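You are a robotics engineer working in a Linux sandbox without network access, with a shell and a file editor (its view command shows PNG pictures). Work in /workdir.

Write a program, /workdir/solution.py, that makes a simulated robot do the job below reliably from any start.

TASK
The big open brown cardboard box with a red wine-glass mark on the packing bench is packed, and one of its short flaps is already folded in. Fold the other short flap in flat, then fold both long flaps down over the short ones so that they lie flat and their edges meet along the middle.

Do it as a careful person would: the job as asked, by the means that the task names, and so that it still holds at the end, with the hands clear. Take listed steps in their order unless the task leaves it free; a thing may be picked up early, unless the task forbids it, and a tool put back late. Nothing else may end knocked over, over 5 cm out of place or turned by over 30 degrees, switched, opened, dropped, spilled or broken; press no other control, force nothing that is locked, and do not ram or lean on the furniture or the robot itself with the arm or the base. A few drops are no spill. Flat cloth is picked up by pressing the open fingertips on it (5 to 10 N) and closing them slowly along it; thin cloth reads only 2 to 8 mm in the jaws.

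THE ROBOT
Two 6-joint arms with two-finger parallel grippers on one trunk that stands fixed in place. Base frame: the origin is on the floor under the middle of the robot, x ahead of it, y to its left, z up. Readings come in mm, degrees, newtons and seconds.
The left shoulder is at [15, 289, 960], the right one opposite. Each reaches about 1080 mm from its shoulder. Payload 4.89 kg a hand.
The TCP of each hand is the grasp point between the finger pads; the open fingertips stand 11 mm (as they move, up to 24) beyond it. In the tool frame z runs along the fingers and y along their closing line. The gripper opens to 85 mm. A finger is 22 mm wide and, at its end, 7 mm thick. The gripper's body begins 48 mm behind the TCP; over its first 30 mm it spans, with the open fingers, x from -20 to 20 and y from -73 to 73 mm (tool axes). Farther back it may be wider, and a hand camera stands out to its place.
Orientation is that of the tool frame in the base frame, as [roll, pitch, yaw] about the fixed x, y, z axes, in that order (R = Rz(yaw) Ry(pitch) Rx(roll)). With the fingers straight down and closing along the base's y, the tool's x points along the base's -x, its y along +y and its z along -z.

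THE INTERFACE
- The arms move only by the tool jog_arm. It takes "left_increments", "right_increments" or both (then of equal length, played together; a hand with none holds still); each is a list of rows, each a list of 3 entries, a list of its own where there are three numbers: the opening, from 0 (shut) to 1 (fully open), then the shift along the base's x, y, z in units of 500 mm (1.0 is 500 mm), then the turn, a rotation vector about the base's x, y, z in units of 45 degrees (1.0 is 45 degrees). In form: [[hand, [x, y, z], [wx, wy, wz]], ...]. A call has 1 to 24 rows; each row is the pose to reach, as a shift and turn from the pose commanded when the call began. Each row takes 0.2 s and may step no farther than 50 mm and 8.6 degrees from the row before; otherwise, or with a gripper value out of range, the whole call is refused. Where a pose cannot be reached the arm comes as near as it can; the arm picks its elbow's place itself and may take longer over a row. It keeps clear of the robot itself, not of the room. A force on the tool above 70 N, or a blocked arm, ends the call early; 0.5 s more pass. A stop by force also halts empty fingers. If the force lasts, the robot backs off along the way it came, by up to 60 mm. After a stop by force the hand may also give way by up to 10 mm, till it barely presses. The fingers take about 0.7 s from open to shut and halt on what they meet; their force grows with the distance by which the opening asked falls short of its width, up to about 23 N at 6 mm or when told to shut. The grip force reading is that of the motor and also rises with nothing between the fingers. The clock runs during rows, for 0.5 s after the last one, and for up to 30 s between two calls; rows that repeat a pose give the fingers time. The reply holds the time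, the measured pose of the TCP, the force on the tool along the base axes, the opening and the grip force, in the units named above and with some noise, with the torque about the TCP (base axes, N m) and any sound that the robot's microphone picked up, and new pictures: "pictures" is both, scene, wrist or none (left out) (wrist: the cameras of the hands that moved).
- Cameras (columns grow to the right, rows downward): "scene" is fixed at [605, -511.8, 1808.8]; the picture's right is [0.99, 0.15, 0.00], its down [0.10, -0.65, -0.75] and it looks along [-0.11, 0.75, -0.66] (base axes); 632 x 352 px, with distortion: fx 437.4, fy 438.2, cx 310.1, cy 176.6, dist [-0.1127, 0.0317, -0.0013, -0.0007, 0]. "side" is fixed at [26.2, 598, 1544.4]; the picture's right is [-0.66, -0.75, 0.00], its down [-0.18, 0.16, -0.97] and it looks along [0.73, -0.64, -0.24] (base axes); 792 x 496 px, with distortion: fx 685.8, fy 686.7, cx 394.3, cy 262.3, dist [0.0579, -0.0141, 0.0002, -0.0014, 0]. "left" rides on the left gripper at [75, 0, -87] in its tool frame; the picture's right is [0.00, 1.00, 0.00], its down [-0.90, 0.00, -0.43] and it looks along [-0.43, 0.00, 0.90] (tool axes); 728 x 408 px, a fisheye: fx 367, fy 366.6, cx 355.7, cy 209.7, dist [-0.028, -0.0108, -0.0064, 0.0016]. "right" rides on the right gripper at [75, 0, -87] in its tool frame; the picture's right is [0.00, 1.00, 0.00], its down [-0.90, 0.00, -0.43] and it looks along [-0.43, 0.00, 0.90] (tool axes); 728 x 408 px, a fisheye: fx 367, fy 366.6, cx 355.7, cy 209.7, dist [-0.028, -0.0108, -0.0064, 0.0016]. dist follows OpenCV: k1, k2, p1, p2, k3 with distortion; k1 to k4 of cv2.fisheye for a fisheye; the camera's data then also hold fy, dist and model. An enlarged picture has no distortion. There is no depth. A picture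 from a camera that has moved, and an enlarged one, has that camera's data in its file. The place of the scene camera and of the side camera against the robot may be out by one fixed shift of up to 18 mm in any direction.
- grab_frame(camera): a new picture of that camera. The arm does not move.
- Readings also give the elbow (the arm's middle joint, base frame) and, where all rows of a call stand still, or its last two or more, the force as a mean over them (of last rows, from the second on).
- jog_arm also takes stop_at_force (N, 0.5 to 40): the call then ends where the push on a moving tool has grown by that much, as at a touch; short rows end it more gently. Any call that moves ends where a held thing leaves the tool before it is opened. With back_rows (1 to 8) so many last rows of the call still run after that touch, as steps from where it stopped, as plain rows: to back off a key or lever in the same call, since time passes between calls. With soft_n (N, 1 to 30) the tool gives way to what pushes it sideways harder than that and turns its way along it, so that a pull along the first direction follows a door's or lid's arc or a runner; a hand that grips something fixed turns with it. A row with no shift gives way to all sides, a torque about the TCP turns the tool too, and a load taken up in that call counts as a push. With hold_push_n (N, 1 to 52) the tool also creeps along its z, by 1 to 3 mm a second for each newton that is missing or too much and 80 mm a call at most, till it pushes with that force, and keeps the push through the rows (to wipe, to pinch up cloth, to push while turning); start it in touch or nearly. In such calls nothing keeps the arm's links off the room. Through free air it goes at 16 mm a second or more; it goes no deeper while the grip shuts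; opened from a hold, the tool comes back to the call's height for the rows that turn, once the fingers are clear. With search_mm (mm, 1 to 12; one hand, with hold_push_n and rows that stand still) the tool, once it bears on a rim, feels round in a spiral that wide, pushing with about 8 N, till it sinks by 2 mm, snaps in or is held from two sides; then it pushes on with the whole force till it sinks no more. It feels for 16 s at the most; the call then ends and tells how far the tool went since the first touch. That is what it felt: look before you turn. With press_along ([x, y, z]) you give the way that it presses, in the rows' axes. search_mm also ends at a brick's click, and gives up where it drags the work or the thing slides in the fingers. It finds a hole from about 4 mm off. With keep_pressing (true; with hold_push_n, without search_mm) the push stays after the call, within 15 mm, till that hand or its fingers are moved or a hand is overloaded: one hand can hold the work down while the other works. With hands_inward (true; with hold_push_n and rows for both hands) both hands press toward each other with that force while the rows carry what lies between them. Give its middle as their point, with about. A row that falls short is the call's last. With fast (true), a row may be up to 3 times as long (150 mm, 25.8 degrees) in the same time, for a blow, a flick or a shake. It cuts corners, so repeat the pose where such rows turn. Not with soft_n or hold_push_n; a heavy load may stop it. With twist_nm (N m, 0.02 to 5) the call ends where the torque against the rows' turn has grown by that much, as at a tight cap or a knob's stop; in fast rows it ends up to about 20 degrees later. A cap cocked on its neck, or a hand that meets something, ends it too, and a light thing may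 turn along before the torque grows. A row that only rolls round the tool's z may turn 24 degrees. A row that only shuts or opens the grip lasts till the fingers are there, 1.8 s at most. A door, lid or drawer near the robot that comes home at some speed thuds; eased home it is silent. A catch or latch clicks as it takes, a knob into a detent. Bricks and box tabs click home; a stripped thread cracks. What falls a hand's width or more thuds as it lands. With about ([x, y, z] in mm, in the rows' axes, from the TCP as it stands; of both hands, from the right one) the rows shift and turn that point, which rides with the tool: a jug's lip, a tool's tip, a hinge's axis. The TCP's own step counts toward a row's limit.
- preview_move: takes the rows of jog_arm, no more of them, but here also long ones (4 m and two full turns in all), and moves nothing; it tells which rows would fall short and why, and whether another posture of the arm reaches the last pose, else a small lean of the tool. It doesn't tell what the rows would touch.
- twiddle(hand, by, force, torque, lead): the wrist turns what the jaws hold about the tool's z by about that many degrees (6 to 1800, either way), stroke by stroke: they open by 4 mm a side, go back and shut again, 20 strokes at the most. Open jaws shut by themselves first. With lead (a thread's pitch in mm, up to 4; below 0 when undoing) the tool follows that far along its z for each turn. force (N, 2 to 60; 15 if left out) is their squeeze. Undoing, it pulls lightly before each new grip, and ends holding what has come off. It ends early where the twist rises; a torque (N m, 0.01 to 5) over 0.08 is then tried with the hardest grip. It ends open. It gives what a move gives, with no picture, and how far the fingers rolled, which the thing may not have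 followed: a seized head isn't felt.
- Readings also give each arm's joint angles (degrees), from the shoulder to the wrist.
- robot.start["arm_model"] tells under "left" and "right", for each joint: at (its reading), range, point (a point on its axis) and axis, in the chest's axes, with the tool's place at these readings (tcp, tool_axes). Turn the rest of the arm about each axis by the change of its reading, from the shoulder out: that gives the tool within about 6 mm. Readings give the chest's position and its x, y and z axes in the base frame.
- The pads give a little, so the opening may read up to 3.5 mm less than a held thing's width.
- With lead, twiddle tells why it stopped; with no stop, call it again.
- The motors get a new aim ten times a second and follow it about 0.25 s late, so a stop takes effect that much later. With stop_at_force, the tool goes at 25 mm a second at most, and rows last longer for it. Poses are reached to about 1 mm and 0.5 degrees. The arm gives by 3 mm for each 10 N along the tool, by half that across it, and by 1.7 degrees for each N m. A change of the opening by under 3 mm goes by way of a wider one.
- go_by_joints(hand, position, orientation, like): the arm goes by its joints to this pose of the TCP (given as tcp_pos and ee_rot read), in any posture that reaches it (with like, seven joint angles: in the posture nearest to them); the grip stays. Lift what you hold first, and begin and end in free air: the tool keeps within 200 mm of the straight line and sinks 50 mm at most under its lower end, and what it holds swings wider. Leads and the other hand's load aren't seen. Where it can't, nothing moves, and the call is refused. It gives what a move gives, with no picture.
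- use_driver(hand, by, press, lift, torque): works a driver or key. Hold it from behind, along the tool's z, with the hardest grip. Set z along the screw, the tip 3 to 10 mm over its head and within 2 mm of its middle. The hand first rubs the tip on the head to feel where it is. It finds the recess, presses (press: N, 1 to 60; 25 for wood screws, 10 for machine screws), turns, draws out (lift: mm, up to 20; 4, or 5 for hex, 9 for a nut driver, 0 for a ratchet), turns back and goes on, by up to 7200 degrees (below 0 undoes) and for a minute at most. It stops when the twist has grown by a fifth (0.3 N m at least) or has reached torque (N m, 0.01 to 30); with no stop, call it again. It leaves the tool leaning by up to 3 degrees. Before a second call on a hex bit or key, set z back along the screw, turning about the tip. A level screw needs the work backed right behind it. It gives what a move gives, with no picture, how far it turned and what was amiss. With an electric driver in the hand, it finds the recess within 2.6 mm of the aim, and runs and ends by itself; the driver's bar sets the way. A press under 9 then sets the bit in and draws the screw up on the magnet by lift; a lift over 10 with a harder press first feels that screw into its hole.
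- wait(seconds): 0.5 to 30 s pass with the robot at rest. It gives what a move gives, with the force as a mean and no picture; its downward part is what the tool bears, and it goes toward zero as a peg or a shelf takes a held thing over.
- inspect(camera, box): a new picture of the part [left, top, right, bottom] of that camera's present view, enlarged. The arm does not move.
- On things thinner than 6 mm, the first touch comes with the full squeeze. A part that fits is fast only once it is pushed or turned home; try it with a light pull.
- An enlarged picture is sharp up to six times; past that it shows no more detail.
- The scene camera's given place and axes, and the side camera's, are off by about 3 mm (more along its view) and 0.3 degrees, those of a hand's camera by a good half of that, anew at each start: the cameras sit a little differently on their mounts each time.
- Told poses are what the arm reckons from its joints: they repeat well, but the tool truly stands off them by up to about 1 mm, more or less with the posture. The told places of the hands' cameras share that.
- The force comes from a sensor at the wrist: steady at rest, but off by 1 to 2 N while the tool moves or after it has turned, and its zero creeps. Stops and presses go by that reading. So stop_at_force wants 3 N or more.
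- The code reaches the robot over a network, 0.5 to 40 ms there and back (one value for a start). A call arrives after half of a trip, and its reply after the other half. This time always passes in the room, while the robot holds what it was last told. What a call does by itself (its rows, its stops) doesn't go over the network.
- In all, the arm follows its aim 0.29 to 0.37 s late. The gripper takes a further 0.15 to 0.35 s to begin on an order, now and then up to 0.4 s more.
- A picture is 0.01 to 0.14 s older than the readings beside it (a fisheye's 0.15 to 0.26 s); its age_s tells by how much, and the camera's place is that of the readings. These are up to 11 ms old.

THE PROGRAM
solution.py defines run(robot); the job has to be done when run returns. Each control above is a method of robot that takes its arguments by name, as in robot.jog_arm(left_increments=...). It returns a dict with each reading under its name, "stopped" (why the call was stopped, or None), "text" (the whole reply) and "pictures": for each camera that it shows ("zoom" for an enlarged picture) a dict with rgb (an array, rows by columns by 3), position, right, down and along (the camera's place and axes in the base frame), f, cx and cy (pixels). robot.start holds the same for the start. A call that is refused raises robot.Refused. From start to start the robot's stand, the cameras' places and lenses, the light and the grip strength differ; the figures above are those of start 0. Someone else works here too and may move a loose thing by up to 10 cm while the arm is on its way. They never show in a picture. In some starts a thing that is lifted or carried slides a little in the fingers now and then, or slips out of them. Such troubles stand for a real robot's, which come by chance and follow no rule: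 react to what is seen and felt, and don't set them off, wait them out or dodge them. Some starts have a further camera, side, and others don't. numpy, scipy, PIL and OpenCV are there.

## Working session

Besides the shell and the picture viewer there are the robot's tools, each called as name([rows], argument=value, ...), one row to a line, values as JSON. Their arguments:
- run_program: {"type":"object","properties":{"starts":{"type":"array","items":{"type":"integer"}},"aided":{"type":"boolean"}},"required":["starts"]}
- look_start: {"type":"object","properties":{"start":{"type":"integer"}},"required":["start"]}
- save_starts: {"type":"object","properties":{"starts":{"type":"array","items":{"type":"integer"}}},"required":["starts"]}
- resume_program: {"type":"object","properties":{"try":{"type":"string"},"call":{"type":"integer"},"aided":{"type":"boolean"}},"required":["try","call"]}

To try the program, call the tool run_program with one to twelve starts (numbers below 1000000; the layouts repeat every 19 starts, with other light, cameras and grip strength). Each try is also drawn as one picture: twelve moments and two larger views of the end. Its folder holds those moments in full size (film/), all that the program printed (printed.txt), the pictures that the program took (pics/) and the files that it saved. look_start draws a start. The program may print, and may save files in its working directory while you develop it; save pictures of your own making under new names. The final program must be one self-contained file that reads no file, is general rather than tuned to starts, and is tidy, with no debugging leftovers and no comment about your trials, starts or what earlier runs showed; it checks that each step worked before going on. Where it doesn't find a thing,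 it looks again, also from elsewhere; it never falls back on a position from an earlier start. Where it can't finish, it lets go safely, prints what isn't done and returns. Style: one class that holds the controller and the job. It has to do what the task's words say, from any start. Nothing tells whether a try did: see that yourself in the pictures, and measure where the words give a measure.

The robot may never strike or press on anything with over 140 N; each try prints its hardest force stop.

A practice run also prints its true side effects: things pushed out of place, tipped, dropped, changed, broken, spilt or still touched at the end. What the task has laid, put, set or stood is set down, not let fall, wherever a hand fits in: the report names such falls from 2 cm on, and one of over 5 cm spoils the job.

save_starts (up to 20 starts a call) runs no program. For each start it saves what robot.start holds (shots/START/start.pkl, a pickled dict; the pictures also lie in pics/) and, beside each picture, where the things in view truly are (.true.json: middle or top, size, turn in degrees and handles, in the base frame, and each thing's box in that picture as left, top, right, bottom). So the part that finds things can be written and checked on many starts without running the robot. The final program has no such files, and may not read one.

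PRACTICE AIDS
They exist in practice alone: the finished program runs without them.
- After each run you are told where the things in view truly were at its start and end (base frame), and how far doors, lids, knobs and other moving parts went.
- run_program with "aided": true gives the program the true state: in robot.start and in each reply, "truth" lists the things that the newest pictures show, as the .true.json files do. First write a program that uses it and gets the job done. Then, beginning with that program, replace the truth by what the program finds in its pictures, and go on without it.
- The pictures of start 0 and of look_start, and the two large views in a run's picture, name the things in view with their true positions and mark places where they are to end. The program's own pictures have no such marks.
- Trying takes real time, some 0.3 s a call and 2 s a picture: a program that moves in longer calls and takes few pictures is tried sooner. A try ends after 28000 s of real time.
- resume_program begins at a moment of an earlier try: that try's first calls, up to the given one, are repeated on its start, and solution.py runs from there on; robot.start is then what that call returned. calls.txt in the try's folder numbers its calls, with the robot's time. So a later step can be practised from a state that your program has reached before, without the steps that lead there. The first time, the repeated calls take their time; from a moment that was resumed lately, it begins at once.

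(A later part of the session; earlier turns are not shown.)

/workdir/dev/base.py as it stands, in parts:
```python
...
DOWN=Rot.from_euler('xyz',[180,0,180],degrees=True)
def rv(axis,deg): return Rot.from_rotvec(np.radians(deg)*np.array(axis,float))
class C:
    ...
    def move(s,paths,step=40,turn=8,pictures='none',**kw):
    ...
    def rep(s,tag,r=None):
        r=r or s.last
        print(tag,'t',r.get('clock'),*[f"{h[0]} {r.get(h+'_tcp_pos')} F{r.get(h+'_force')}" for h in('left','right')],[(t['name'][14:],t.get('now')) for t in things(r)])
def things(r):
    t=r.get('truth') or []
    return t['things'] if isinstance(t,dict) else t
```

resume_program(try="002_start0", call=11, aided=true)

```text
start 0: the program ran to its end; ended at 105 s after 28 calls; force stops 0; side effects: none; picture: runs/003_start0/film.png
truly, at the start (base frame, mm): cardboard box right flap middle [507.0, 70.0, 1196.0], turned to 5.0 degrees (shut -90.0, open 60.0); cardboard box front flap middle [700.0, 214.0, 1200.0], turned to 6.0 degrees (shut -90.0, open 60.0); cardboard box back flap middle [700.0, -71.0, 1200.0], turned to 4.0 degrees (shut -90.0, open 60.0)
truly, at the end (base frame, mm): cardboard box right flap middle [581.0, 70.0, 1127.0], turned to -90.0 degrees (shut -90.0, open 60.0); cardboard box front flap middle [700.0, 139.0, 1132.0], turned to -90.0 degrees (shut -90.0, open 60.0); cardboard box back flap middle [700.0, 1.0, 1132.0], turned to -90.0 degrees (shut -90.0, open 60.0)
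truly, parts that move: cardboard box right flap turns from -90 (shut) to 60 (open) degrees: 5 at the start, -90 to 5 on the way, -90 at the end; cardboard box front flap turns from -90 (shut) to 60 (open) degrees: 6 at the start, -90 to 6 on the way, -90 at the end; cardboard box back flap turns from -90 (shut) to 60 (open) degrees: 4 at the start, -90 to 4.1 on the way, -90 at the end; cardboard box left flap turns from -90 (shut) to 60 (open) degrees: -90 at the start, -90 to -90 on the way, -90 at the end; first aid cabinet door turns from 0 (shut) to 105 (open) degrees: 0 at the start, 0 to 0 on the way, 0 at the end

left_force: [0.0, -1.2, 0.4]
left_wrist_torque: [0.15, 0.04, 0.05]
left_width: 84.8
left_grip_force: 0.1
left_joint angles: [15.4, 5.6, 0.0, 26.7, 51.5, 95.3, 14.6]
left_elbow: [98.0, 401.9, 1383.0]
right_tcp_pos: [659.5, 25.1, 1159.0]
right_ee_rot: [158.8, 18.5, 172.9]
right_force: [0.4, 0.1, 1.9]
right_wrist_torque: [0.06, -0.06, 0.01]
right_width: 0.0
right_grip_force: 16.9
right_joint angles: [23.1, 19.2, 0.0, 75.5, 121.2, 80.6, 29.0]
right_elbow: [186.2, -358.9, 1361.0]
right joints allow a turn about the tool's z of: [140.0, -200.0]
chest position: [0.0, -0.2, 960.0]
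chest axes: [[1.0, 0.0, 0.0], [0.0, 1.0, 0.0], [0.0, 0.0, 1.0]]
stopped in row 14 (right hand): the force on the tool changed by as much as was asked; the commanded pose now lies on the row's line, as far along as the tool got [ 660.           25.28654868 1161.12200617]
w t 65.6 l [440.3, 199.5, 1519.6] F[0.0, -0.7, 0.2] r [659.5, 25.1, 1159.0] F[0.7, 0.1, 1.9] [('right flap', -90.0), ('front flap', -90.0), ('back flap', -90.0), ('left flap', -90.0), ('', None), ('n', None), ('t', None), ('m pad', None), ('m pad', None)]
deeper t 66.9 l [440.3, 199.5, 1519.7] F[-0.1, -0.8, 0.1] r [659.3, 25.1, 1158.8] F[0.5, 0.1, 2.4] [('right flap', -90.0), ('front flap', -90.0), ('back flap', -90.0), ('left flap', -90.0), ('', None), ('n', None), ('t', None), ('m pad', None), ('m pad', None)]
deeper t 68.2 l [440.1, 199.4, 1519.7] F[-0.2, -0.7, 0.2] r [659.3, 25.1, 1158.6] F[-2.1, -0.3, 4.0] [('right flap', -90.0), ('front flap', -90.0), ('back flap', -90.0), ('left flap', -90.0), ('', None), ('n', None), ('t', None), ('m pad', None), ('m pad', None)]
deeper t 69.5 l [440.2, 199.5, 1519.7] F[-0.4, -0.4, 0.2] r [659.5, 25.0, 1158.4] F[1.3, 0.6, 6.7] [('right flap', -90.0), ('front flap', -90.0), ('back flap', -90.0), ('left flap', -90.0), ('', None), ('n', None), ('t', None), ('m pad', None), ('m pad', None)]
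up t 71.2 l [440.4, 199.5, 1519.6] F[-0.2, -0.9, -0.3] r [660.5, 25.3, 1330.1] F[-0.4, 0.5, -0.5] [('right flap', -90.0), ('front flap', -90.0), ('back flap', -90.0), ('left flap', -90.0), ('', None), ('n', None), ('t', None)]
look t 73.9 l [440.4, 199.4, 1519.6] F[-0.4, -1.0, 0.3] r [440.6, -129.3, 1519.5] F[1.0, 0.1, -0.8] [('right flap', -90.0), ('front flap', -90.0), ('back flap', -90.0)]
w t None l None FNone r None FNone [('right flap', -90.0), ('front flap', -90.0), ('back flap', -90.0)]
w t None l None FNone r None FNone [('right flap', -90.0), ('front flap', -90.0), ('back flap', -90.0)]
```

```bash
cd /workdir/runs/003_start0; ls pics; cut -c1-260 printed.txt | head -60
```

```text
015_scene.json
015_scene.png
017_left.json
017_left.png
017_right.json
017_right.png
017_scene.json
017_scene.png
019_left.json
019_left.png
019_scene.json
019_scene.png
020_scene.json
020_scene.png
021_scene.json
021_scene.png
022_left.json
022_left.png
022_scene.json
022_scene.png
028_scene.json
028_scene.png
029_left.json
029_left.png
029_right.json
029_right.png
029_scene.json
029_scene.png
031_right.json
031_right.png
031_scene.json
031_scene.png
032_scene.json
032_scene.png
033_scene.json
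033_scene.png
034_right.json
034_right.png
034_scene.json
034_scene.png
040_scene.json
040_scene.png
041_left.json
041_left.png
041_right.json
041_right.png
041_scene.json
041_scene.png
044_scene.json
044_scene.png
047_scene.json
047_scene.png
{'name': 'cardboard box right flap', 'centre': [581.0, 70.0, 1127.0], 'handles': [[644.0, 70.0, 1127.0]], 'moves': 'turns', 'axis': [0.0, -1.0, 0.0], 'pivot': [513.0, 70.0, 1127.0], 'now': -90.0, 'shut_open': [-90.0, 60.0]}
{'name': 'cardboard box front flap', 'centre': [700.0, 214.0, 1200.0], 'handles': [[700.0, 221.0, 1261.0]], 'moves': 'turns', 'axis': [-1.0, 0.0, 0.0], 'pivot': [700.0, 207.0, 1132.0], 'now': 6.0, 'shut_open': [-90.0, 60.0]}
{'name': 'cardboard box back flap', 'centre': [700.0, -72.0, 1200.0], 'handles': [[700.0, -76.0, 1262.0]], 'moves': 'turns', 'axis': [1.0, 0.0, 0.0], 'pivot': [700.0, -67.0, 1132.0], 'now': 4.0, 'shut_open': [-90.0, 60.0]}
{'name': 'cardboard box', 'centre': [700.0, 70.0, 1013.0], 'size': [378.0, 278.0, 227.0], 'yaw': -180.0, 'tilt': 0, 'foot_top_z': [900.0, 1127.0]}
{'name': 'cardboard box left flap', 'centre': [818.0, 70.0, 1127.0], 'handles': [[756.0, 70.0, 1127.0]], 'moves': 'turns', 'axis': [0.0, 1.0, 0.0], 'pivot': [887.0, 70.0, 1127.0], 'now': -90.0, 'shut_open': [-90.0, 60.0]}
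{'name': 'shipping carton', 'centre': [700.0, 70.0, 966.0], 'size': [300.0, 220.0, 120.0], 'yaw': 177.0, 'tilt': 0, 'foot_top_z': [906.0, 1026.0]}
{'name': 'controller unit', 'centre': [700.0, 70.0, 930.0], 'size': [120.0, 80.0, 40.0], 'yaw': 90.0, 'tilt': 0, 'foot_top_z': [910.0, 950.0]}
look t 27.4 l [439.4, 200.2, 1520.1] F[0.4, 1.5, -0.4] r [439.5, -129.3, 1521.1] F[0.3, -0.3, -0.5] [('right flap', -90.0), ('front flap', 6.0), ('back flap', 4.0)]
pre t 29.8 l [659.1, 274.6, 1347.6] F[0.7, 1.7, -0.2] r [439.7, -129.8, 1520.4] F[0.4, -0.5, -0.6] [('right flap', -90.0), ('front flap', 6.0), ('back flap', 4.0), ('left flap', -90.0), ('net door', 0.0), ('', None)]
pre2 t 31.1 l [659.9, 275.1, 1247.4] F[0.7, 1.7, -0.3] r [439.8, -129.7, 1520.3] F[0.4, -0.1, -0.4] [('right flap', -90.0), ('front flap', 6.0), ('back flap', 4.0), ('left flap', -90.0), ('', None), ('n', None), ('t', None), ('', None)]
[-7.5, 2.6, 0.0, 80.9, 102.1, 68.7, -0.5]
a-50 t 34.8 l [659.9, 142.9, 1223.2] F[0.9, 2.2, -0.1] r [439.8, -129.7, 1520.3] F[0.2, 0.2, -0.4] [('right flap', -90.0), ('front flap', -49.5), ('back flap', 4.0), ('left flap', -90.0), ('', None), ('n', None), ('t', None)]
a-85 t 37.9 l [659.6, 115.8, 1169.7] F[0.6, 1.9, -0.4] r [439.8, -129.7, 1520.3] F[0.4, -0.5, -0.4] [('right flap', -90.0), ('front flap', -84.1), ('back flap', 4.0), ('left flap', -90.0), ('', None), ('n', None), ('t', None), ('m pad', None)]
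STOP stopped in row 13 (left hand): the force on the tool changed by as much as was asked; the commanded pose now lies on the row's line, as far along as the tool got
press t 41.0 l [659.7, 115.3, 1159.2] F[0.2, -0.2, 1.7] r [439.7, -129.7, 1520.3] F[0.4, -0.5, -0.6] [('right flap', -90.0), ('front flap', -90.0), ('back flap', 4.0), ('left flap', -90.0), ('', None), ('n', None), ('t', None), ('m pad', None), ('', None)]
clock: 41.0
left_tcp_pos: [659.7, 115.3, 1159.2]
left_ee_rot: [-158.8, 18.8, -172.9]
left_force: [0.2, -0.2, 1.7]
left_wrist_torque: [-0.04, -0.06, -0.01]
left_width: 0.0
left_grip_force: 18.6
left_joint angles: [10.0, 9.2, 0.0, 87.8, 121.0, 75.1, 16.7]
left_elbow: [125.0, 400.9, 1380.1]
right_tcp_pos: [439.7, -129.7, 1520.3]
right_ee_rot: [-179.6, 20.0, -180.0]
right_force: [0.4, -0.5, -0.6]
right_wrist_torque: [0.07, 0.03, 0.03]
right_width: 85.2
right_grip_force: 0.0
right_joint angles: [25.7, 16.8, 0.0, 9.9, 44.7, 98.9, 24.4]
right_elbow: [167.9, -360.1, 1367.0]
left joints allow a turn about the tool's z of: [190.0, -150.0]
chest position: [0.0, -0.2, 960.0]
chest axes: [[1.0, 0.0, 0.0], [0.0, 1.0, 0.0], [0.0, 0.0, 1.0]]
stopped in row 13 (left hand): the force on the tool changed by as much as was asked; the commanded pose now lies on the row's line, as far along as the tool got [ 660.          114.71345132 1161.12200617]
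w t 42.6 l [659.7, 115.3, 1159.2] F[0.3, -0.2, 1.7] r [439.7, -129.7, 1520.3] F[0.2, -0.4, -0.6] [('right flap', -90.0), ('front flap', -90.0), ('back flap', 4.1), ('left flap', -90.0), ('', None), ('n', None), ('t', None), ('m pad', None), ('', None)]
deeper t 43.9 l [659.6, 115.3, 1159.0] F[0.3, -0.4, 2.7] r [439.7, -129.7, 1520.3] F[0.3, -0.2, -0.7] [('right flap', -90.0), ('front flap', -90.0), ('back flap', 4.1), ('left flap', -90.0), ('', None), ('n', None), ('t', None), ('m pad', None), ('', None)]
deeper t 45.2 l [659.6, 115.3, 1158.7] F[0.4, -0.5, 4.0] r [439.7, -129.7, 1520.3] F[0.2, -0.4, -1.1] [('right flap', -90.0), ('front flap', -90.0), ('back flap', 4.1), ('left flap', -90.0), ('', None), ('n', None), ('t', None), ('m pad', None), ('', None)]
deeper t 46.5 l [659.5, 115.6, 1158.6] F[0.1, -0.5, 6.2] r [439.6, -129.7, 1520.4] F[0.4, -0.7, -0.7] [('right flap', -90.0), ('front flap', -90.0), ('back flap', 4.1), ('left flap', -90.0), ('', None), ('n', None), ('t', None), ('m pad', None), ('', None)]
up t 48.2 l [659.7, 115.1, 1330.5] F[0.0, -0.3, -0.8] r [439.8, -129.7, 1520.3] F[0.3, -0.6, -0.5] [('right flap', -90.0), ('front flap', -90.0), ('back flap', 4.1), ('left flap', -90.0), ('', None), ('n', None), ('t', None)]
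look t 50.5 l [440.5, 199.9, 1519.9] F[0.3, -0.8, -0.1] r [439.9, -129.8, 1520.1] F[0.6, -0.1, -0.8] [('right flap', -90.0), ('front flap', -90.0), ('back flap', 4.1)]
pre t 52.6 l [440.2, 199.6, 1519.8] F[0.0, -0.9, -0.6] r [659.7, -134.5, 1347.9] F[-0.5, -0.1, 0.7] [('right flap', -90.0), ('front flap', -90.0), ('back flap', 4.1), ('left flap', -90.0), ('', None)]
pre2 t 53.9 l [440.3, 199.4, 1519.7] F[-0.1, -0.7, -0.2] r [659.8, -134.7, 1247.9] F[0.0, -0.3, 0.8] [('right flap', -90.0), ('front flap', -90.0), ('back flap', 4.1), ('left flap', -90.0), ('', None), ('m pad', None), ('n', None), ('t', None), ('m pad', None)
[7.9, 8.1, 0.0, 75.8, 107.2, 74.2, 14.8]
a-50 t 57.6 l [440.3, 199.5, 1519.6] F[-0.2, -1.0, 0.0] r [659.6, -3.1, 1223.8] F[0.0, -0.5, 0.6] [('right flap', -90.0), ('front flap', -90.0), ('back flap', -49.0), ('left flap', -90.0), ('', None), ('n', None), ('t', None), ('m pad', None)]
a-85 t 60.8 l [440.3, 199.5, 1519.6] F[-0.1, -0.9, -0.4] r [660.3, 24.0, 1169.6] F[-0.2, 0.1, 0.6] [('right flap', -90.0), ('front flap', -90.0), ('back flap', -84.3), ('left flap', -90.0), ('', None), ('n', None), ('t', None), ('m pad', None)]
STOP stopped in row 14 (right hand): the force on the tool changed by as much as was asked; the commanded pose now lies on the row's line, as far along as the tool got
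press t 64.1 l [440.3, 199.5, 1519.6] F[0.0, -1.2, 0.4] r [659.5, 25.1, 1159.0] F[0.4, 0.1, 1.9] [('right flap', -90.0), ('front flap', -90.0), ('back flap', -90.0), ('left flap', -90.0), ('', None), ('n', None), ('t', None), ('m pad', None), ('m pad', None)]
clock: 64.1
left_tcp_pos: [440.3, 199.5, 1519.6]
left_ee_rot: [179.9, 19.9, -179.9]
left_force: [0.0, -1.2, 0.4]
left_wrist_torque: [0.15, 0.04, 0.05]
left_width: 84.8
left_grip_force: 0.1
left_joint angles: [15.4, 5.6, 0.0, 26.7, 51.5, 95.3, 14.6]
left_elbow: [98.0, 401.9, 1383.0]
right_tcp_pos: [659.5, 25.1, 1159.0]
right_ee_rot: [158.8, 18.5, 172.9]
```

View /workdir/runs/003_start0/film.png

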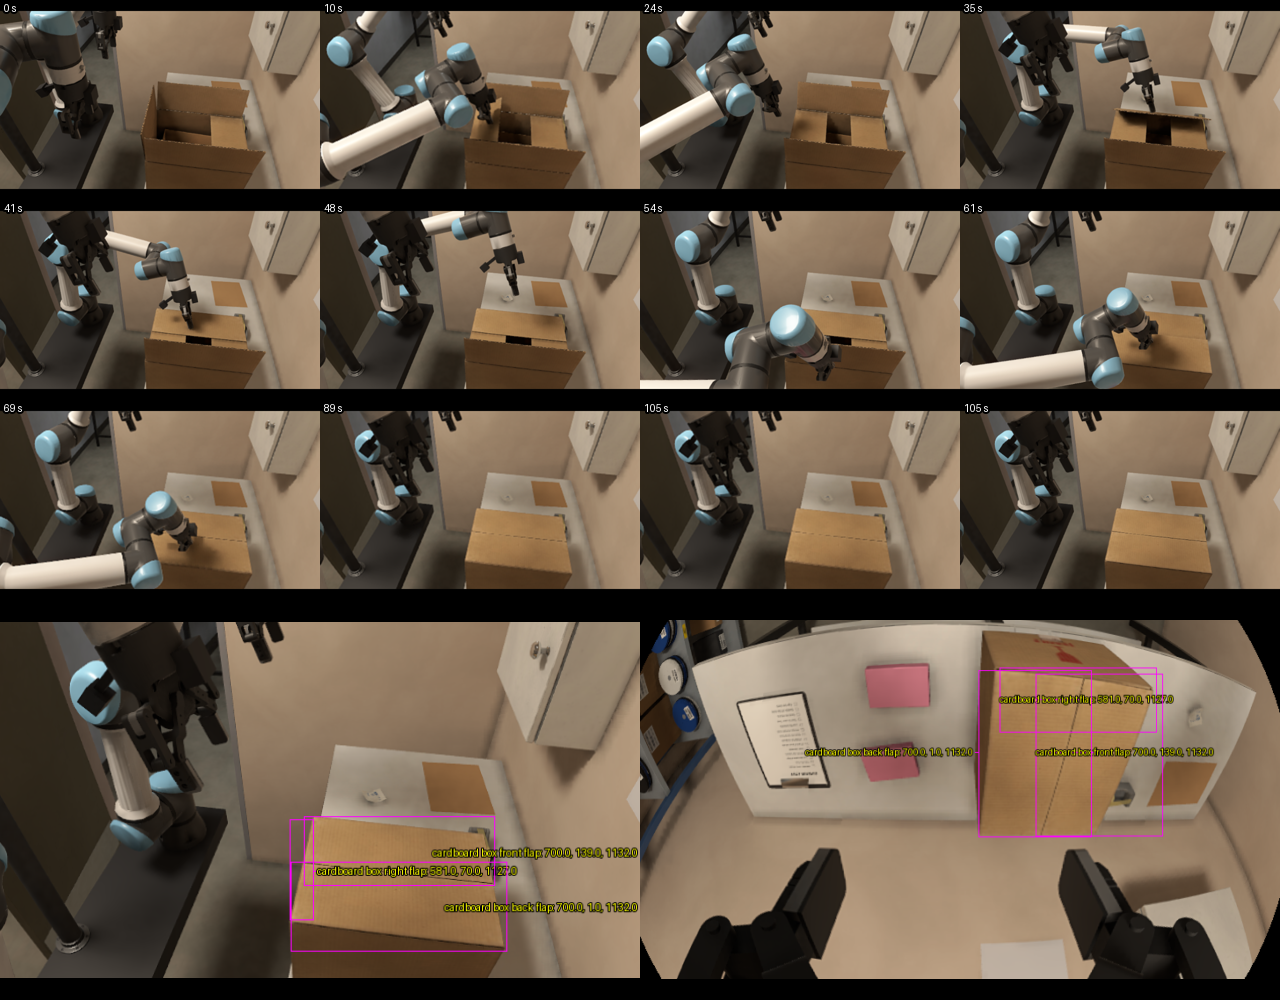

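```bash
cd /workdir; cat > dev/kin.py <<'E'
import pickle,numpy as np
from scipy.spatial.transform import Rotation as Rot
from scipy.optimize import least_squares
from base import *
AM=pickle.load(open('/workdir/shots/0/start.pkl','rb'))['arm_model']
def fk(h,q):
    m=AM[h]; R=np.eye(3); t=np.zeros(3); pts=[]
    for i in range(7):
        p=np.array(m['point'][i]); a=np.array(m['axis'][i]); pts.append(R@p+t)
        Q=Rot.from_rotvec(a*np.radians(q[i]-m['at'][i])).as_matrix()
        t=t+R@(p-Q@p); R=R@Q
    o=np.array([0,0,960.])
    return R@np.array(m['tcp'])+t+o, R@np.array(m['tool_axes']).T, np.array(pts)+o
def ik(h,p,R,q0=None):
    m=AM[h]; idx=[0,1,3,4,5,6]; q=np.array(m['at'] if q0 is None else q0,float); rg=np.array(m['range'])[idx]
    def f(x):
        q[idx]=x; a,b,_=fk(h,q); return np.r_[a-p,300*(Rot.from_matrix(b)*R.inv()).as_rotvec()]
    s=least_squares(f,q[idx].copy(),bounds=(rg[:,0],rg[:,1])); q[idx]=s.x
    return q.copy(),np.linalg.norm(s.fun)
if __name__=='__main__':
    np.set_printoptions(precision=0,suppress=True,linewidth=200)
    print(fk('right',[35.2, 23.8, 0.0, 65.5, 106.0, 101.3, 33.4]))
    for bx,by in((700,-30),(700,70),(700,170),(800,70),(770,140)):
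        for h,sg in(('left',1),('right',-1)):
            for az,d,up in((35,340,370),(40,360,370)):
                Z=rv([0,0,1],-sg*az); R=Z*rv([0,1,0],-22)*DOWN
                p=np.array([bx,by,1130+up])+Z.apply([-d,0,0])
                q,e=ik(h,p,R); print((bx,by),h,az,p,q,round(e,1))
    print('near flap')
    for by in(-130,-30,20,70,170):
      for lean in(10,20):
        R=rv([0,1,0],-lean)*DOWN
        for p in([450,by,1330],[605,by,1155]):
            q,e=ik('left',np.array(p),R); print(by,lean,p,q,round(e,1),fk('left',q)[2][4:].ravel())
    print('long')
    for by in(-130,-30,70,170):
      for lean in(10,20):
        R=rv([1,0,0],-20)*rv([0,1,0],-lean)*DOWN
        for p in([700,by+200,1330],[700,by+73,1223],[700,by+40,1160],[700,by+40,1330]):
            q,e=ik('left',np.array(p),R); print(by,lean,p,q,round(e,1),fk('left',q)[2][4:].ravel())
E
cd dev; python3 kin.py
```

```text
(array([ 605.,   70., 1155.]), array([[-1., -0.,  0.],
       [-0.,  1.,  0.],
       [-0.,  0., -1.]]), array([[  60., -420.,  960.],
       [ -20., -307.,  960.],
       [ -20., -307.,  960.],
       [ 196., -315., 1349.],
       [ 516.,  -89., 1354.],
       [ 443.,   14., 1354.],
       [ 556.,   70., 1289.]]))
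(700, -30) left 35 [ 421.  165. 1500.] [ 13.  -2.   0.  41.  60.  82. -21.] 0.0
(700, -30) left 40 [ 424.  201. 1500.] [  5.  -4.   0.  42.  56.  78. -33.] 0.0
(700, -30) right 35 [ 421. -225. 1500.] [  2.  -6.   0.  44.  56.  78. -31.] 0.0
(700, -30) right 40 [ 424. -261. 1500.] [ -7.  -6.   0.  43.  52.  74. -45.] 0.0
(700, 70) left 35 [ 421.  265. 1500.] [ -6.  -8.   0.  44.  54.  76. -39.] 0.0
(700, 70) left 40 [ 424.  301. 1500.] [-15.  -7.   0.  43.  48.  72. -53.] 0.0
(700, 70) right 35 [ 421. -125. 1500.] [ 19.   1.   0.  38.  61.  84. -15.] 0.0
(700, 70) right 40 [ 424. -161. 1500.] [ 12.  -1.   0.  40.  58.  80. -26.] 0.0
(700, 170) left 35 [ 421.  365. 1500.] [-27.  -8.   0.  42.  45.  71. -60.] 0.0
(700, 170) left 40 [ 424.  401. 1500.] [-34.  -6.   0.  38.  39.  69. -73.] 0.0
(700, 170) right 35 [ 421.  -25. 1500.] [33. 13.  0. 23. 59. 89. -2.] 0.0
(700, 170) right 40 [ 424.  -61. 1500.] [ 27.   8.   0.  30.  60.  85. -12.] 0.0
(800, 70) left 35 [ 521.  265. 1500.] [ -5.   6.   0.  31.  55.  76. -38.] 0.0
(800, 70) left 40 [ 524.  301. 1500.] [-11.   7.   0.  29.  50.  73. -49.] 0.0
(800, 70) right 35 [ 521. -125. 1500.] [ 15.  16.   0.  19.  56.  83. -19.] 0.0
(800, 70) right 40 [ 524. -161. 1500.] [  9.  13.   0.  22.  55.  79. -29.] 0.0
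(770, 140) left 35 [ 491.  335. 1500.] [-17.   0.   0.  36.  51.  73. -50.] 0.0
(770, 140) left 40 [ 494.  371. 1500.] [-23.   2.   0.  33.  45.  70. -61.] 0.0
(770, 140) right 35 [ 491.  -55. 1500.] [25. 21.  0. 11. 54. 86. -9.] 0.0
(770, 140) right 40 [ 494.  -91. 1500.] [ 19.  15.   0.  20.  56.  82. -19.] 0.0
near flap
-130 10 [450, -130, 1330] [46. 32.  0. 21. 60. 97. 45.] 0.0 [ 430.   30. 1556.  339.  -59. 1556.  425. -130. 1470.]
-130 10 [605, -130, 1155] [37. 36.  0. 43. 87. 96. 37.] 0.0 [ 561.   31. 1380.  484.  -70. 1380.  580. -130. 1295.]
-130 20 [450, -130, 1330] [ 49.  24.   0.  38.  75. 105.  47.] 0.0 [ 398.   27. 1534.  303.  -57. 1534.  401. -130. 1464.]
-130 20 [605, -130, 1155] [ 39.  31.   0.  55. 101. 102.  37.] 0.0 [ 528.   29. 1355.  448.  -69. 1355.  556. -130. 1289.]
-30 10 [450, -30, 1330] [39. 15.  0. 47. 70. 96. 38.] 0.0 [ 410.  131. 1555.  331.   32. 1555.  425.  -30. 1470.]
-30 10 [605, -30, 1155] [30. 24.  0. 62. 94. 95. 30.] 0.0 [ 542.  130. 1378.  478.   20. 1378.  580.  -30. 1295.]
-30 20 [450, -30, 1330] [ 41.  10.   0.  58.  82. 103.  40.] 0.0 [ 379.  129. 1531.  295.   34. 1531.  401.  -30. 1464.]
-30 20 [605, -30, 1155] [ 32.  20.   0.  71. 108. 101.  31.] 0.0 [ 509.  128. 1353.  441.   21. 1353.  556.  -30. 1289.]
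20 10 [450, 20, 1330] [34.  8.  0. 55. 72. 96. 34.] 0.0 [ 398.  181. 1554.  326.   76. 1554.  425.   20. 1470.]
20 10 [605, 20, 1155] [26. 19.  0. 69. 97. 94. 26.] 0.0 [ 531.  178. 1378.  475.   64. 1378.  580.   20. 1295.]
20 20 [450, 20, 1330] [ 37.   4.   0.  65.  84. 102.  35.] 0.0 [ 367.  179. 1530.  291.   78. 1530.  401.   20. 1464.]
20 20 [605, 20, 1155] [ 28.  15.   0.  78. 111.  99.  27.] 0.0 [ 498.  177. 1352.  438.   65. 1352.  556.   20. 1289.]
70 10 [450, 70, 1330] [29.  3.  0. 61. 73. 95. 29.] 0.0 [ 384.  229. 1553.  322.  119. 1553.  425.   70. 1470.]
70 10 [605, 70, 1155] [22. 15.  0. 75. 98. 94. 22.] 0.0 [ 520.  225. 1377.  472.  107. 1377.  580.   70. 1295.]
70 20 [450, 70, 1330] [ 32.  -2.   0.  71.  86. 100.  30.] 0.0 [ 353.  228. 1528.  286.  121. 1528.  401.   70. 1464.]
70 20 [605, 70, 1155] [ 24.  11.   0.  83. 112.  98.  22.] 0.0 [ 487.  224. 1351.  435.  108. 1351.  556.   70. 1289.]
170 10 [450, 170, 1330] [17. -6.  0. 71. 74. 93. 17.] 0.0 [ 352.  321. 1552.  314.  200. 1552.  425.  170. 1470.]
170 10 [605, 170, 1155] [ 13.   7.   0.  83. 100.  92.  12.] 0.0 [ 495.  315. 1376.  467.  192. 1376.  580.  170. 1295.]
170 20 [450, 170, 1330] [ 19. -11.   0.  79.  87.  97.  18.] 0.0 [ 320.  321. 1525.  278.  201. 1525.  401.  170. 1464.]
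170 20 [605, 170, 1155] [ 14.   3.   0.  92. 115.  95.  13.] 0.0 [ 460.  316. 1349.  431.  192. 1349.  556.  170. 1289.]
long
-130 10 [700, 70, 1330] [12. 29.  0. 31. 74. 73. 16.] 0.0 [ 591.  296. 1529.  563.  172. 1529.  675.  118. 1461.]
-130 10 [700, -57, 1223] [23. 33.  0. 43. 93. 76. 27.] 0.0 [ 619.  179. 1417.  570.   61. 1417.  675.   -9. 1354.]
-130 10 [700, -90, 1160] [ 25.  34.   0.  50. 102.  77.  29.] 0.0 [ 626.  147. 1353.  572.   32. 1353.  675.  -42. 1291.]
-130 10 [700, -90, 1330] [25. 47.  0.  2. 70. 76. 29.] 19.9 [ 609.  158. 1505.  556.   43. 1505.  662.  -32. 1449.]
-130 20 [700, 70, 1330] [14. 21.  0. 48. 93. 77. 20.] 0.0 [ 559.  293. 1502.  529.  169. 1502.  651.  116. 1455.]
-130 20 [700, -57, 1223] [ 24.  27.   0.  55. 109.  81.  30.] 0.0 [ 588.  173. 1392.  536.   58. 1392.  651.  -11. 1348.]
-130 20 [700, -90, 1160] [ 27.  30.   0.  60. 117.  82.  32.] 0.0 [ 595.  141. 1328.  538.   28. 1328.  651.  -44. 1285.]
-130 20 [700, -90, 1330] [27. 40.  0. 17. 84. 82. 32.] 0.0 [ 595.  141. 1498.  538.   28. 1498.  651.  -44. 1455.]
-30 10 [700, 170, 1330] [ 3. 22.  0. 40. 74. 71.  7.] 0.0 [ 567.  384. 1534.  560.  257. 1534.  675.  218. 1461.]
-30 10 [700, 43, 1223] [15. 24.  0. 56. 95. 74. 19.] 0.0 [ 597.  272. 1421.  565.  149. 1421.  675.   91. 1354.]
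-30 10 [700, 10, 1160] [ 17.  25.   0.  63. 104.  74.  21.] 0.0 [ 604.  242. 1356.  566.  120. 1356.  675.   58. 1291.]
-30 10 [700, 10, 1330] [17. 36.  0. 19. 71. 74. 21.] 0.0 [ 604.  242. 1526.  566.  120. 1526.  675.   58. 1461.]
-30 20 [700, 170, 1330] [ 4. 15.  0. 55. 92. 73. 11.] 0.0 [ 534.  381. 1506.  525.  254. 1506.  651.  216. 1455.]
-30 20 [700, 43, 1223] [ 16.  19.   0.  67. 111.  78.  22.] 0.0 [ 565.  268. 1394.  530.  146. 1394.  651.   89. 1348.]
-30 20 [700, 10, 1160] [ 19.  21.   0.  73. 120.  79.  25.] 0.0 [ 573.  237. 1330.  532.  117. 1330.  651.   56. 1285.]
-30 20 [700, 10, 1330] [19. 26.  0. 40. 92. 79. 25.] 0.0 [ 573.  237. 1500.  532.  117. 1500.  651.   56. 1455.]
70 10 [700, 270, 1330] [-6. 19.  0. 44. 71. 69. -3.] 0.0 [ 546.  467. 1540.  560.  341. 1540.  675.  318. 1461.]
70 10 [700, 143, 1223] [ 6. 18.  0. 63. 94. 71. 10.] 0.0 [ 574.  361. 1425.  561.  234. 1425.  675.  191. 1354.]
70 10 [700, 110, 1160] [  9.  19.   0.  72. 104.  72.  13.] 0.0 [ 581.  332. 1361.  562.  207. 1361.  675.  158. 1291.]
70 10 [700, 110, 1330] [ 9. 26.  0. 36. 75. 72. 13.] 0.0 [ 581.  332. 1531.  562.  207. 1531.  675.  158. 1461.]
70 20 [700, 270, 1330] [-6. 11.  0. 59. 89. 69.  1.] 0.0 [ 509.  463. 1511.  523.  337. 1511.  651.  316. 1455.]
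70 20 [700, 143, 1223] [  7.  13.   0.  74. 110.  74.  13.] 0.0 [ 540.  357. 1398.  526.  231. 1398.  651.  189. 1348.]
70 20 [700, 110, 1160] [ 10.  15.   0.  81. 120.  75.  17.] 0.0 [ 549.  328. 1333.  527.  203. 1333.  651.  156. 1285.]
70 20 [700, 110, 1330] [10. 18.  0. 51. 93. 75. 17.] 0.0 [ 549.  328. 1503.  527.  203. 1503.  651.  156. 1455.]
170 10 [700, 370, 1330] [-16.  19.   0.  43.  67.  68. -13.] 0.0 [ 527.  546. 1546.  562.  424. 1546.  675.  418. 1461.]
170 10 [700, 243, 1223] [-4. 14.  0. 67. 91. 70. -0.] 0.0 [ 551.  445. 1431.  559.  318. 1431.  675.  291. 1354.]
170 10 [700, 210, 1160] [ -1.  15.   0.  76. 101.  70.   3.] 0.0 [ 558.  418. 1366.  560.  291. 1366.  675.  258. 1291.]
170 10 [700, 210, 1330] [-1. 21.  0. 42. 73. 70.  3.] 0.0 [ 558.  418. 1536.  560.  291. 1536.  675.  258. 1461.]
170 20 [700, 370, 1330] [-17.  11.   0.  58.  84.  66. -10.] 0.0 [ 488.  542. 1518.  525.  420. 1518.  651.  416. 1455.]
170 20 [700, 243, 1223] [ -4.   9.   0.  78. 107.  70.   4.] 0.0 [ 515.  442. 1403.  523.  315. 1403.  651.  289. 1348.]
170 20 [700, 210, 1160] [ -0.  10.   0.  86. 117.  71.   7.] 0.0 [ 523.  414. 1338.  524.  288. 1338.  651.  256. 1285.]
170 20 [700, 210, 1330] [-0. 13.  0. 57. 91. 71.  7.] 0.0 [ 523.  414. 1508.  524.  288. 1508.  651.  256. 1455.]
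```

```bash
cd /workdir; cat > dev/e3.py <<'E'
def run(robot):
    c=C(robot); data=[]; T={}
    def keep(tag,r,cams=('left','right')):
        for t in things(r): T[t['name']]=t
        data.append(dict(tag=tag,pics={k:r['pictures'][k] for k in r['pictures'] if k in cams},truth=dict(T),read={k:v for k,v in c.last.items() if k not in('pictures','truth')}))
    keep('start',robot.start,('left','right','scene','side'))
    def looks(p):
        L={}
        for h,sg in(('left',1),('right',-1)):
            Z=rv([0,0,1],-sg*38); L[h]=[(np.array([p[0],p[1],1500])+Z.apply([-350,0,0]),Z*rv([0,1,0],-22)*DOWN)]*3
        return L
    def centre(): return (np.array(T['cardboard box front flap']['pivot'])+T['cardboard box back flap']['pivot'])/2
    keep('survey',c.move(looks([650,0]),pictures='wrist'))
    keep('look',c.move(looks(centre()),pictures='wrist'))
    for name in('right','front','back'):
        t=T[f'cardboard box {name} flap']; pv=np.array(t['pivot']); inw=centre()-pv; inw[2]=0; inw/=np.linalg.norm(inw)
        h='left' if (pv[1]>0 if name=='right' else name=='front') else 'right'; o='right' if h=='left' else 'left'
        up=np.array([0,0,1.]); fw=np.array([1.,0,0])
        def P(a,off=0,lift=0,rad=100):
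            lean=inw*np.interp(a,[-90,0],[10,20])+(fw-inw*inw[0])*18
            R=Rot.from_rotvec(np.radians(np.cross(lean,up)))*DOWN
            a=np.radians(a); u=-inw*np.sin(a)+up*np.cos(a); n=-inw*np.cos(a)-up*np.sin(a)
            M=R.as_matrix(); corners=np.array([[x,y,23] for x in(-11,11) for y in(-7,7)])@M.T
            return pv+u*(rad-M[:,2]@u*23)+n*(2+off-(corners@n).min())+up*lift,R
        c.grip[h]=0
        keep('hover_'+h,c.move({h:[P(t['now'],35,90)]*3},pictures='wrist')); keep('hover_'+h,robot.grab_frame(camera=o)); c.rep('hover')
        keep('beside_'+h,c.move({h:[P(t['now'],35)]},stop_at_force=8,pictures='wrist')); keep('beside_'+h,robot.grab_frame(camera=o)); c.rep('beside')
        r=c.move({h:[P(a) for a in np.linspace(t['now'],-80,18)]},stop_at_force=8); c.rep('arc')
        r=c.move({h:[P(-90,-10)]},step=1.3,stop_at_force=5); c.rep('press'); print(P(-90)[0],r.get('heard'),[k for k in r])
        c.move({h:[P(-90,0,175)]}); c.grip[h]=1
        keep('look',c.move(looks(centre()),pictures='wrist'))
    pickle.dump(data,open('data.pkl','wb'))
E
cat dev/base.py dev/e3.py > solution.py
```

```text
(no output)
```

run_program(starts=[1,2,3,4,5,6,7,8,9,10,11,12], aided=true)

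```text
start 1: the program ran to its end; ended at 77 s after 26 calls; force stops 0; side effects: none; picture: runs/004_start1/film.png
truly, at the start (base frame, mm): cardboard box right flap middle [507.0, -30.0, 1196.0], turned to 5.0 degrees (shut -90.0, open 60.0); cardboard box front flap middle [700.0, 114.0, 1200.0], turned to 6.0 degrees (shut -90.0, open 60.0); cardboard box back flap middle [700.0, -171.0, 1200.0], turned to 4.0 degrees (shut -90.0, open 60.0)
truly, at the end (base frame, mm): cardboard box right flap middle [582.0, -30.0, 1127.0], turned to -90.0 degrees (shut -90.0, open 60.0); cardboard box front flap middle [700.0, 39.0, 1132.0], turned to -90.0 degrees (shut -90.0, open 60.0); cardboard box back flap middle [700.0, -99.0, 1132.0], turned to -90.0 degrees (shut -90.0, open 60.0)
truly, parts that move: cardboard box right flap turns from -90 (shut) to 60 (open) degrees: 5 at the start, -90 to 5 on the way, -90 at the end; cardboard box front flap turns from -90 (shut) to 60 (open) degrees: 6 at the start, -90 to 6 on the way, -90 at the end; cardboard box back flap turns from -90 (shut) to 60 (open) degrees: 4 at the start, -90 to 4.1 on the way, -90 at the end; cardboard box left flap turns from -90 (shut) to 60 (open) degrees: -90 at the start, -90 to -90 on the way, -90 at the end; first aid cabinet door turns from 0 (shut) to 105 (open) degrees: 0 at the start, 0 to 0 on the way, 0 at the end
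 pose now lies on the row's line, as far along as the tool got
press t 47.5 l [699.9, 12.2, 1159.6] F[0.9, -0.1, 1.7] r [423.5, -245.3, 1499.8] F[0.2, -0.5, 0.7] [('right flap', -90.0), ('front flap', -90.0), ('back flap', 4.1), ('left flap', -90.0), ('', None), ('n', None), ('t', None), ('', None), ('m pad', None)]
[ 700.           10.92840151 1160.10804521] None ['stopped', 'text', 'clock', 'left_tcp_pos', 'left_ee_rot', 'left_force', 'left_wrist_torque', 'left_width', 'left_grip_force', 'left_joint angles', 'left_elbow', 'right_tcp_pos', 'right_ee_rot', 'right_force', 'right_wrist_torque', 'right_width', 'right_grip_force', 'right_joint angles', 'right_elbow', "left joints allow a turn about the tool's z of", 'chest position', 'chest axes', 'stopped in row 18 (left hand)', 'truth', 'pictures']
hover t 55.1 l [424.1, 184.8, 1499.8] F[-1.5, -2.3, -0.8] r [700.1, -225.4, 1339.2] F[-0.9, 0.0, -0.1] [('right flap', -90.0), ('front flap', -90.0), ('back flap', 4.1), ('left flap', -90.0), ('', None), ('n', None), ('m pad', None)]
beside t 59.5 l [424.0, 184.7, 1499.9] F[-1.2, -1.9, -0.4] r [700.1, -225.4, 1249.0] F[0.6, -0.1, 0.4] [('right flap', -90.0), ('front flap', -90.0), ('back flap', 4.1), ('left flap', -90.0), ('', None), ('n', None), ('m pad', None), ('t', None), ('m pad', None)]
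arc t 67.7 l [424.0, 184.7, 1499.9] F[-1.1, -1.4, -0.9] r [700.2, -73.7, 1176.4] F[0.3, -0.5, 0.0] [('right flap', -90.0), ('front flap', -90.0), ('back flap', -80.2), ('left flap', -90.0), ('', None), ('n', None), ('t', None), ('m pad', None), ('m pad', None)]
STOP stopped in row 18 (right hand): the force on the tool changed by as much as was asked; the commanded pose now lies on the row's line, as far along as the tool got
press t 71.9 l [424.1, 184.7, 1499.9] F[-1.3, -1.8, -0.4] r [700.3, -71.8, 1159.5] F[0.8, 0.3, 1.1] [('right flap', -90.0), ('front flap', -90.0), ('back flap', -90.0), ('left flap', -90.0), ('', None), ('n', None), ('t', None), ('m pad', None), ('m pad', None)]
[ 700.          -70.92840151 1160.10804521] thud ['stopped', 'text', 'clock', 'left_tcp_pos', 'left_ee_rot', 'left_force', 'left_wrist_torque', 'left_width', 'left_grip_force', 'left_joint angles', 'left_elbow', 'right_tcp_pos', 'right_ee_rot', 'right_force', 'right_wrist_torque', 'right_width', 'right_grip_force', 'right_joint angles', 'right_elbow', "right joints allow a turn about the tool's z of", 'chest position', 'chest axes', 'heard', 'stopped in row 18 (right hand)', 'truth', 'pictures']

start 2: the program ran to its end; ended at 75 s after 26 calls; force stops 0; side effects: none; picture: runs/004_start2/film.png
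truly, at the start (base frame, mm): cardboard box right flap middle [507.0, 20.0, 1196.0], turned to 5.0 degrees (shut -90.0, open 60.0); cardboard box front flap middle [700.0, 164.0, 1200.0], turned to 6.0 degrees (shut -90.0, open 60.0); cardboard box back flap middle [700.0, -121.0, 1200.0], turned to 4.0 degrees (shut -90.0, open 60.0)
truly, at the end (base frame, mm): cardboard box right flap middle [581.0, 20.0, 1127.0], turned to -90.0 degrees (shut -90.0, open 60.0); cardboard box front flap middle [700.0, 89.0, 1132.0], turned to -90.0 degrees (shut -90.0, open 60.0); cardboard box back flap middle [700.0, -49.0, 1132.0], turned to -90.0 degrees (shut -90.0, open 60.0)
truly, parts that move: cardboard box right flap turns from -90 (shut) to 60 (open) degrees: 5 at the start, -90 to 5 on the way, -90 at the end; cardboard box front flap turns from -90 (shut) to 60 (open) degrees: 6 at the start, -90 to 6 on the way, -90 at the end; cardboard box back flap turns from -90 (shut) to 60 (open) degrees: 4 at the start, -90 to 4.1 on the way, -90 at the end; cardboard box left flap turns from -90 (shut) to 60 (open) degrees: -90 at the start, -90 to -90 on the way, -90 at the end; first aid cabinet door turns from 0 (shut) to 105 (open) degrees: 0 at the start, 0 to 0 on the way, 0 at the end
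ommanded pose now lies on the row's line, as far along as the tool got
press t 46.8 l [699.8, 62.0, 1160.0] F[0.1, -0.3, 1.3] r [424.3, -195.9, 1499.9] F[0.5, 0.5, 0.4] [('right flap', -90.0), ('front flap', -90.0), ('back flap', 4.1), ('left flap', -90.0), ('', None), ('n', None), ('t', None), ('', None), ('m pad', None)]
[ 700.           60.92840151 1160.10804521] None ['stopped', 'text', 'clock', 'left_tcp_pos', 'left_ee_rot', 'left_force', 'left_wrist_torque', 'left_width', 'left_grip_force', 'left_joint angles', 'left_elbow', 'right_tcp_pos', 'right_ee_rot', 'right_force', 'right_wrist_torque', 'right_width', 'right_grip_force', 'right_joint angles', 'right_elbow', "left joints allow a turn about the tool's z of", 'chest position', 'chest axes', 'stopped in row 17 (left hand)', 'truth', 'pictures']
hover t 54.1 l [423.7, 235.3, 1499.2] F[0.9, 0.6, -1.4] r [700.0, -176.0, 1339.2] F[-0.3, 0.1, -0.6] [('right flap', -90.0), ('front flap', -90.0), ('back flap', 4.1), ('left flap', -90.0), ('', None), ('n', None), ('m pad', None)]
beside t 58.4 l [423.7, 235.3, 1499.2] F[0.7, 0.6, -1.6] r [700.1, -175.7, 1249.2] F[0.5, -0.1, 0.3] [('right flap', -90.0), ('front flap', -90.0), ('back flap', 4.1), ('left flap', -90.0), ('', None), ('n', None), ('m pad', None), ('t', None), ('m pad', None)]
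arc t 66.6 l [423.7, 235.3, 1499.2] F[0.6, 0.6, -1.3] r [699.5, -24.2, 1176.4] F[-0.2, -0.1, 0.0] [('right flap', -90.0), ('front flap', -90.0), ('back flap', -79.7), ('left flap', -90.0), ('', None), ('n', None), ('t', None), ('m pad', None), ('m pad', None)]
STOP stopped in row 18 (right hand): the force on the tool changed by as much as was asked; the commanded pose now lies on the row's line, as far along as the tool got
press t 70.8 l [423.7, 235.3, 1499.2] F[0.6, 0.6, -1.0] r [700.1, -22.1, 1159.1] F[0.6, 0.0, 1.6] [('right flap', -90.0), ('front flap', -90.0), ('back flap', -90.0), ('left flap', -90.0), ('', None), ('n', None), ('t', None), ('m pad', None), ('m pad', None)]
[ 700.          -20.92840151 1160.10804521] thud ['stopped', 'text', 'clock', 'left_tcp_pos', 'left_ee_rot', 'left_force', 'left_wrist_torque', 'left_width', 'left_grip_force', 'left_joint angles', 'left_elbow', 'right_tcp_pos', 'right_ee_rot', 'right_force', 'right_wrist_torque', 'right_width', 'right_grip_force', 'right_joint angles', 'right_elbow', "right joints allow a turn about the tool's z of", 'chest position', 'chest axes', 'heard', 'stopped in row 18 (right hand)', 'truth', 'pictures']

start 3: the program ran to its end; ended at 75 s after 26 calls; force stops 0; side effects: none; picture: runs/004_start3/film.png
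truly, at the start (base frame, mm): cardboard box right flap middle [507.0, 70.0, 1196.0], turned to 5.0 degrees (shut -90.0, open 60.0); cardboard box front flap middle [700.0, 214.0, 1200.0], turned to 6.0 degrees (shut -90.0, open 60.0); cardboard box back flap middle [700.0, -71.0, 1200.0], turned to 4.0 degrees (shut -90.0, open 60.0)
truly, at the end (base frame, mm): cardboard box right flap middle [581.0, 70.0, 1127.0], turned to -90.0 degrees (shut -90.0, open 60.0); cardboard box front flap middle [700.0, 139.0, 1132.0], turned to -90.0 degrees (shut -90.0, open 60.0); cardboard box back flap middle [700.0, 1.0, 1132.0], turned to -90.0 degrees (shut -90.0, open 60.0)
truly, parts that move: cardboard box right flap turns from -90 (shut) to 60 (open) degrees: 5 at the start, -90 to 5 on the way, -90 at the end; cardboard box front flap turns from -90 (shut) to 60 (open) degrees: 6 at the start, -90 to 6 on the way, -90 at the end; cardboard box back flap turns from -90 (shut) to 60 (open) degrees: 4 at the start, -90 to 4.1 on the way, -90 at the end; cardboard box left flap turns from -90 (shut) to 60 (open) degrees: -90 at the start, -90 to -90 on the way, -90 at the end; first aid cabinet door turns from 0 (shut) to 105 (open) degrees: 0 at the start, 0 to 0 on the way, 0 at the end
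ed pose now lies on the row's line, as far along as the tool got
press t 46.4 l [699.8, 111.8, 1160.6] F[-0.4, -0.4, 0.9] r [424.0, -145.5, 1500.0] F[-0.6, -2.2, 1.3] [('right flap', -90.0), ('front flap', -90.0), ('back flap', 4.1), ('left flap', -90.0), ('', None), ('n', None), ('t', None), ('', None), ('m pad', None)]
[ 700.          110.92840151 1160.10804521] thud ['stopped', 'text', 'clock', 'left_tcp_pos', 'left_ee_rot', 'left_force', 'left_wrist_torque', 'left_width', 'left_grip_force', 'left_joint angles', 'left_elbow', 'right_tcp_pos', 'right_ee_rot', 'right_force', 'right_wrist_torque', 'right_width', 'right_grip_force', 'right_joint angles', 'right_elbow', "left joints allow a turn about the tool's z of", 'chest position', 'chest axes', 'heard', 'stopped in row 17 (left hand)', 'truth', 'pictures']
hover t 53.7 l [424.3, 286.0, 1499.0] F[3.6, -1.7, -5.8] r [700.1, -125.9, 1339.4] F[0.1, -1.9, 1.3] [('right flap', -90.0), ('front flap', -90.0), ('back flap', 4.1), ('left flap', -90.0), ('', None), ('n', None), ('m pad', None)]
beside t 58.0 l [424.3, 286.0, 1499.0] F[3.5, -1.3, -6.0] r [700.1, -125.6, 1249.3] F[-1.0, -0.6, -0.3] [('right flap', -90.0), ('front flap', -90.0), ('back flap', 4.1), ('left flap', -90.0), ('', None), ('n', None), ('m pad', None), ('t', None), ('m pad', None)]
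arc t 66.2 l [424.3, 285.9, 1499.0] F[3.6, -1.6, -5.8] r [699.7, 26.3, 1176.2] F[0.6, 0.5, -0.6] [('right flap', -90.0), ('front flap', -90.0), ('back flap', -80.1), ('left flap', -90.0), ('', None), ('n', None), ('t', None), ('m pad', None), ('m pad', None)]
STOP stopped in row 18 (right hand): the force on the tool changed by as much as was asked; the commanded pose now lies on the row's line, as far along as the tool got
press t 70.2 l [424.3, 286.0, 1499.0] F[3.7, -1.4, -5.7] r [699.9, 27.8, 1159.5] F[0.1, 1.0, 2.2] [('right flap', -90.0), ('front flap', -90.0), ('back flap', -90.0), ('left flap', -90.0), ('', None), ('n', None), ('t', None), ('m pad', None), ('m pad', None)]
[ 700.           29.07159849 1160.10804521] None ['stopped', 'text', 'clock', 'left_tcp_pos', 'left_ee_rot', 'left_force', 'left_wrist_torque', 'left_width', 'left_grip_force', 'left_joint angles', 'left_elbow', 'right_tcp_pos', 'right_ee_rot', 'right_force', 'right_wrist_torque', 'right_width', 'right_grip_force', 'right_joint angles', 'right_elbow', "right joints allow a turn about the tool's z of", 'chest position', 'chest axes', 'stopped in row 18 (right hand)', 'truth', 'pictures']

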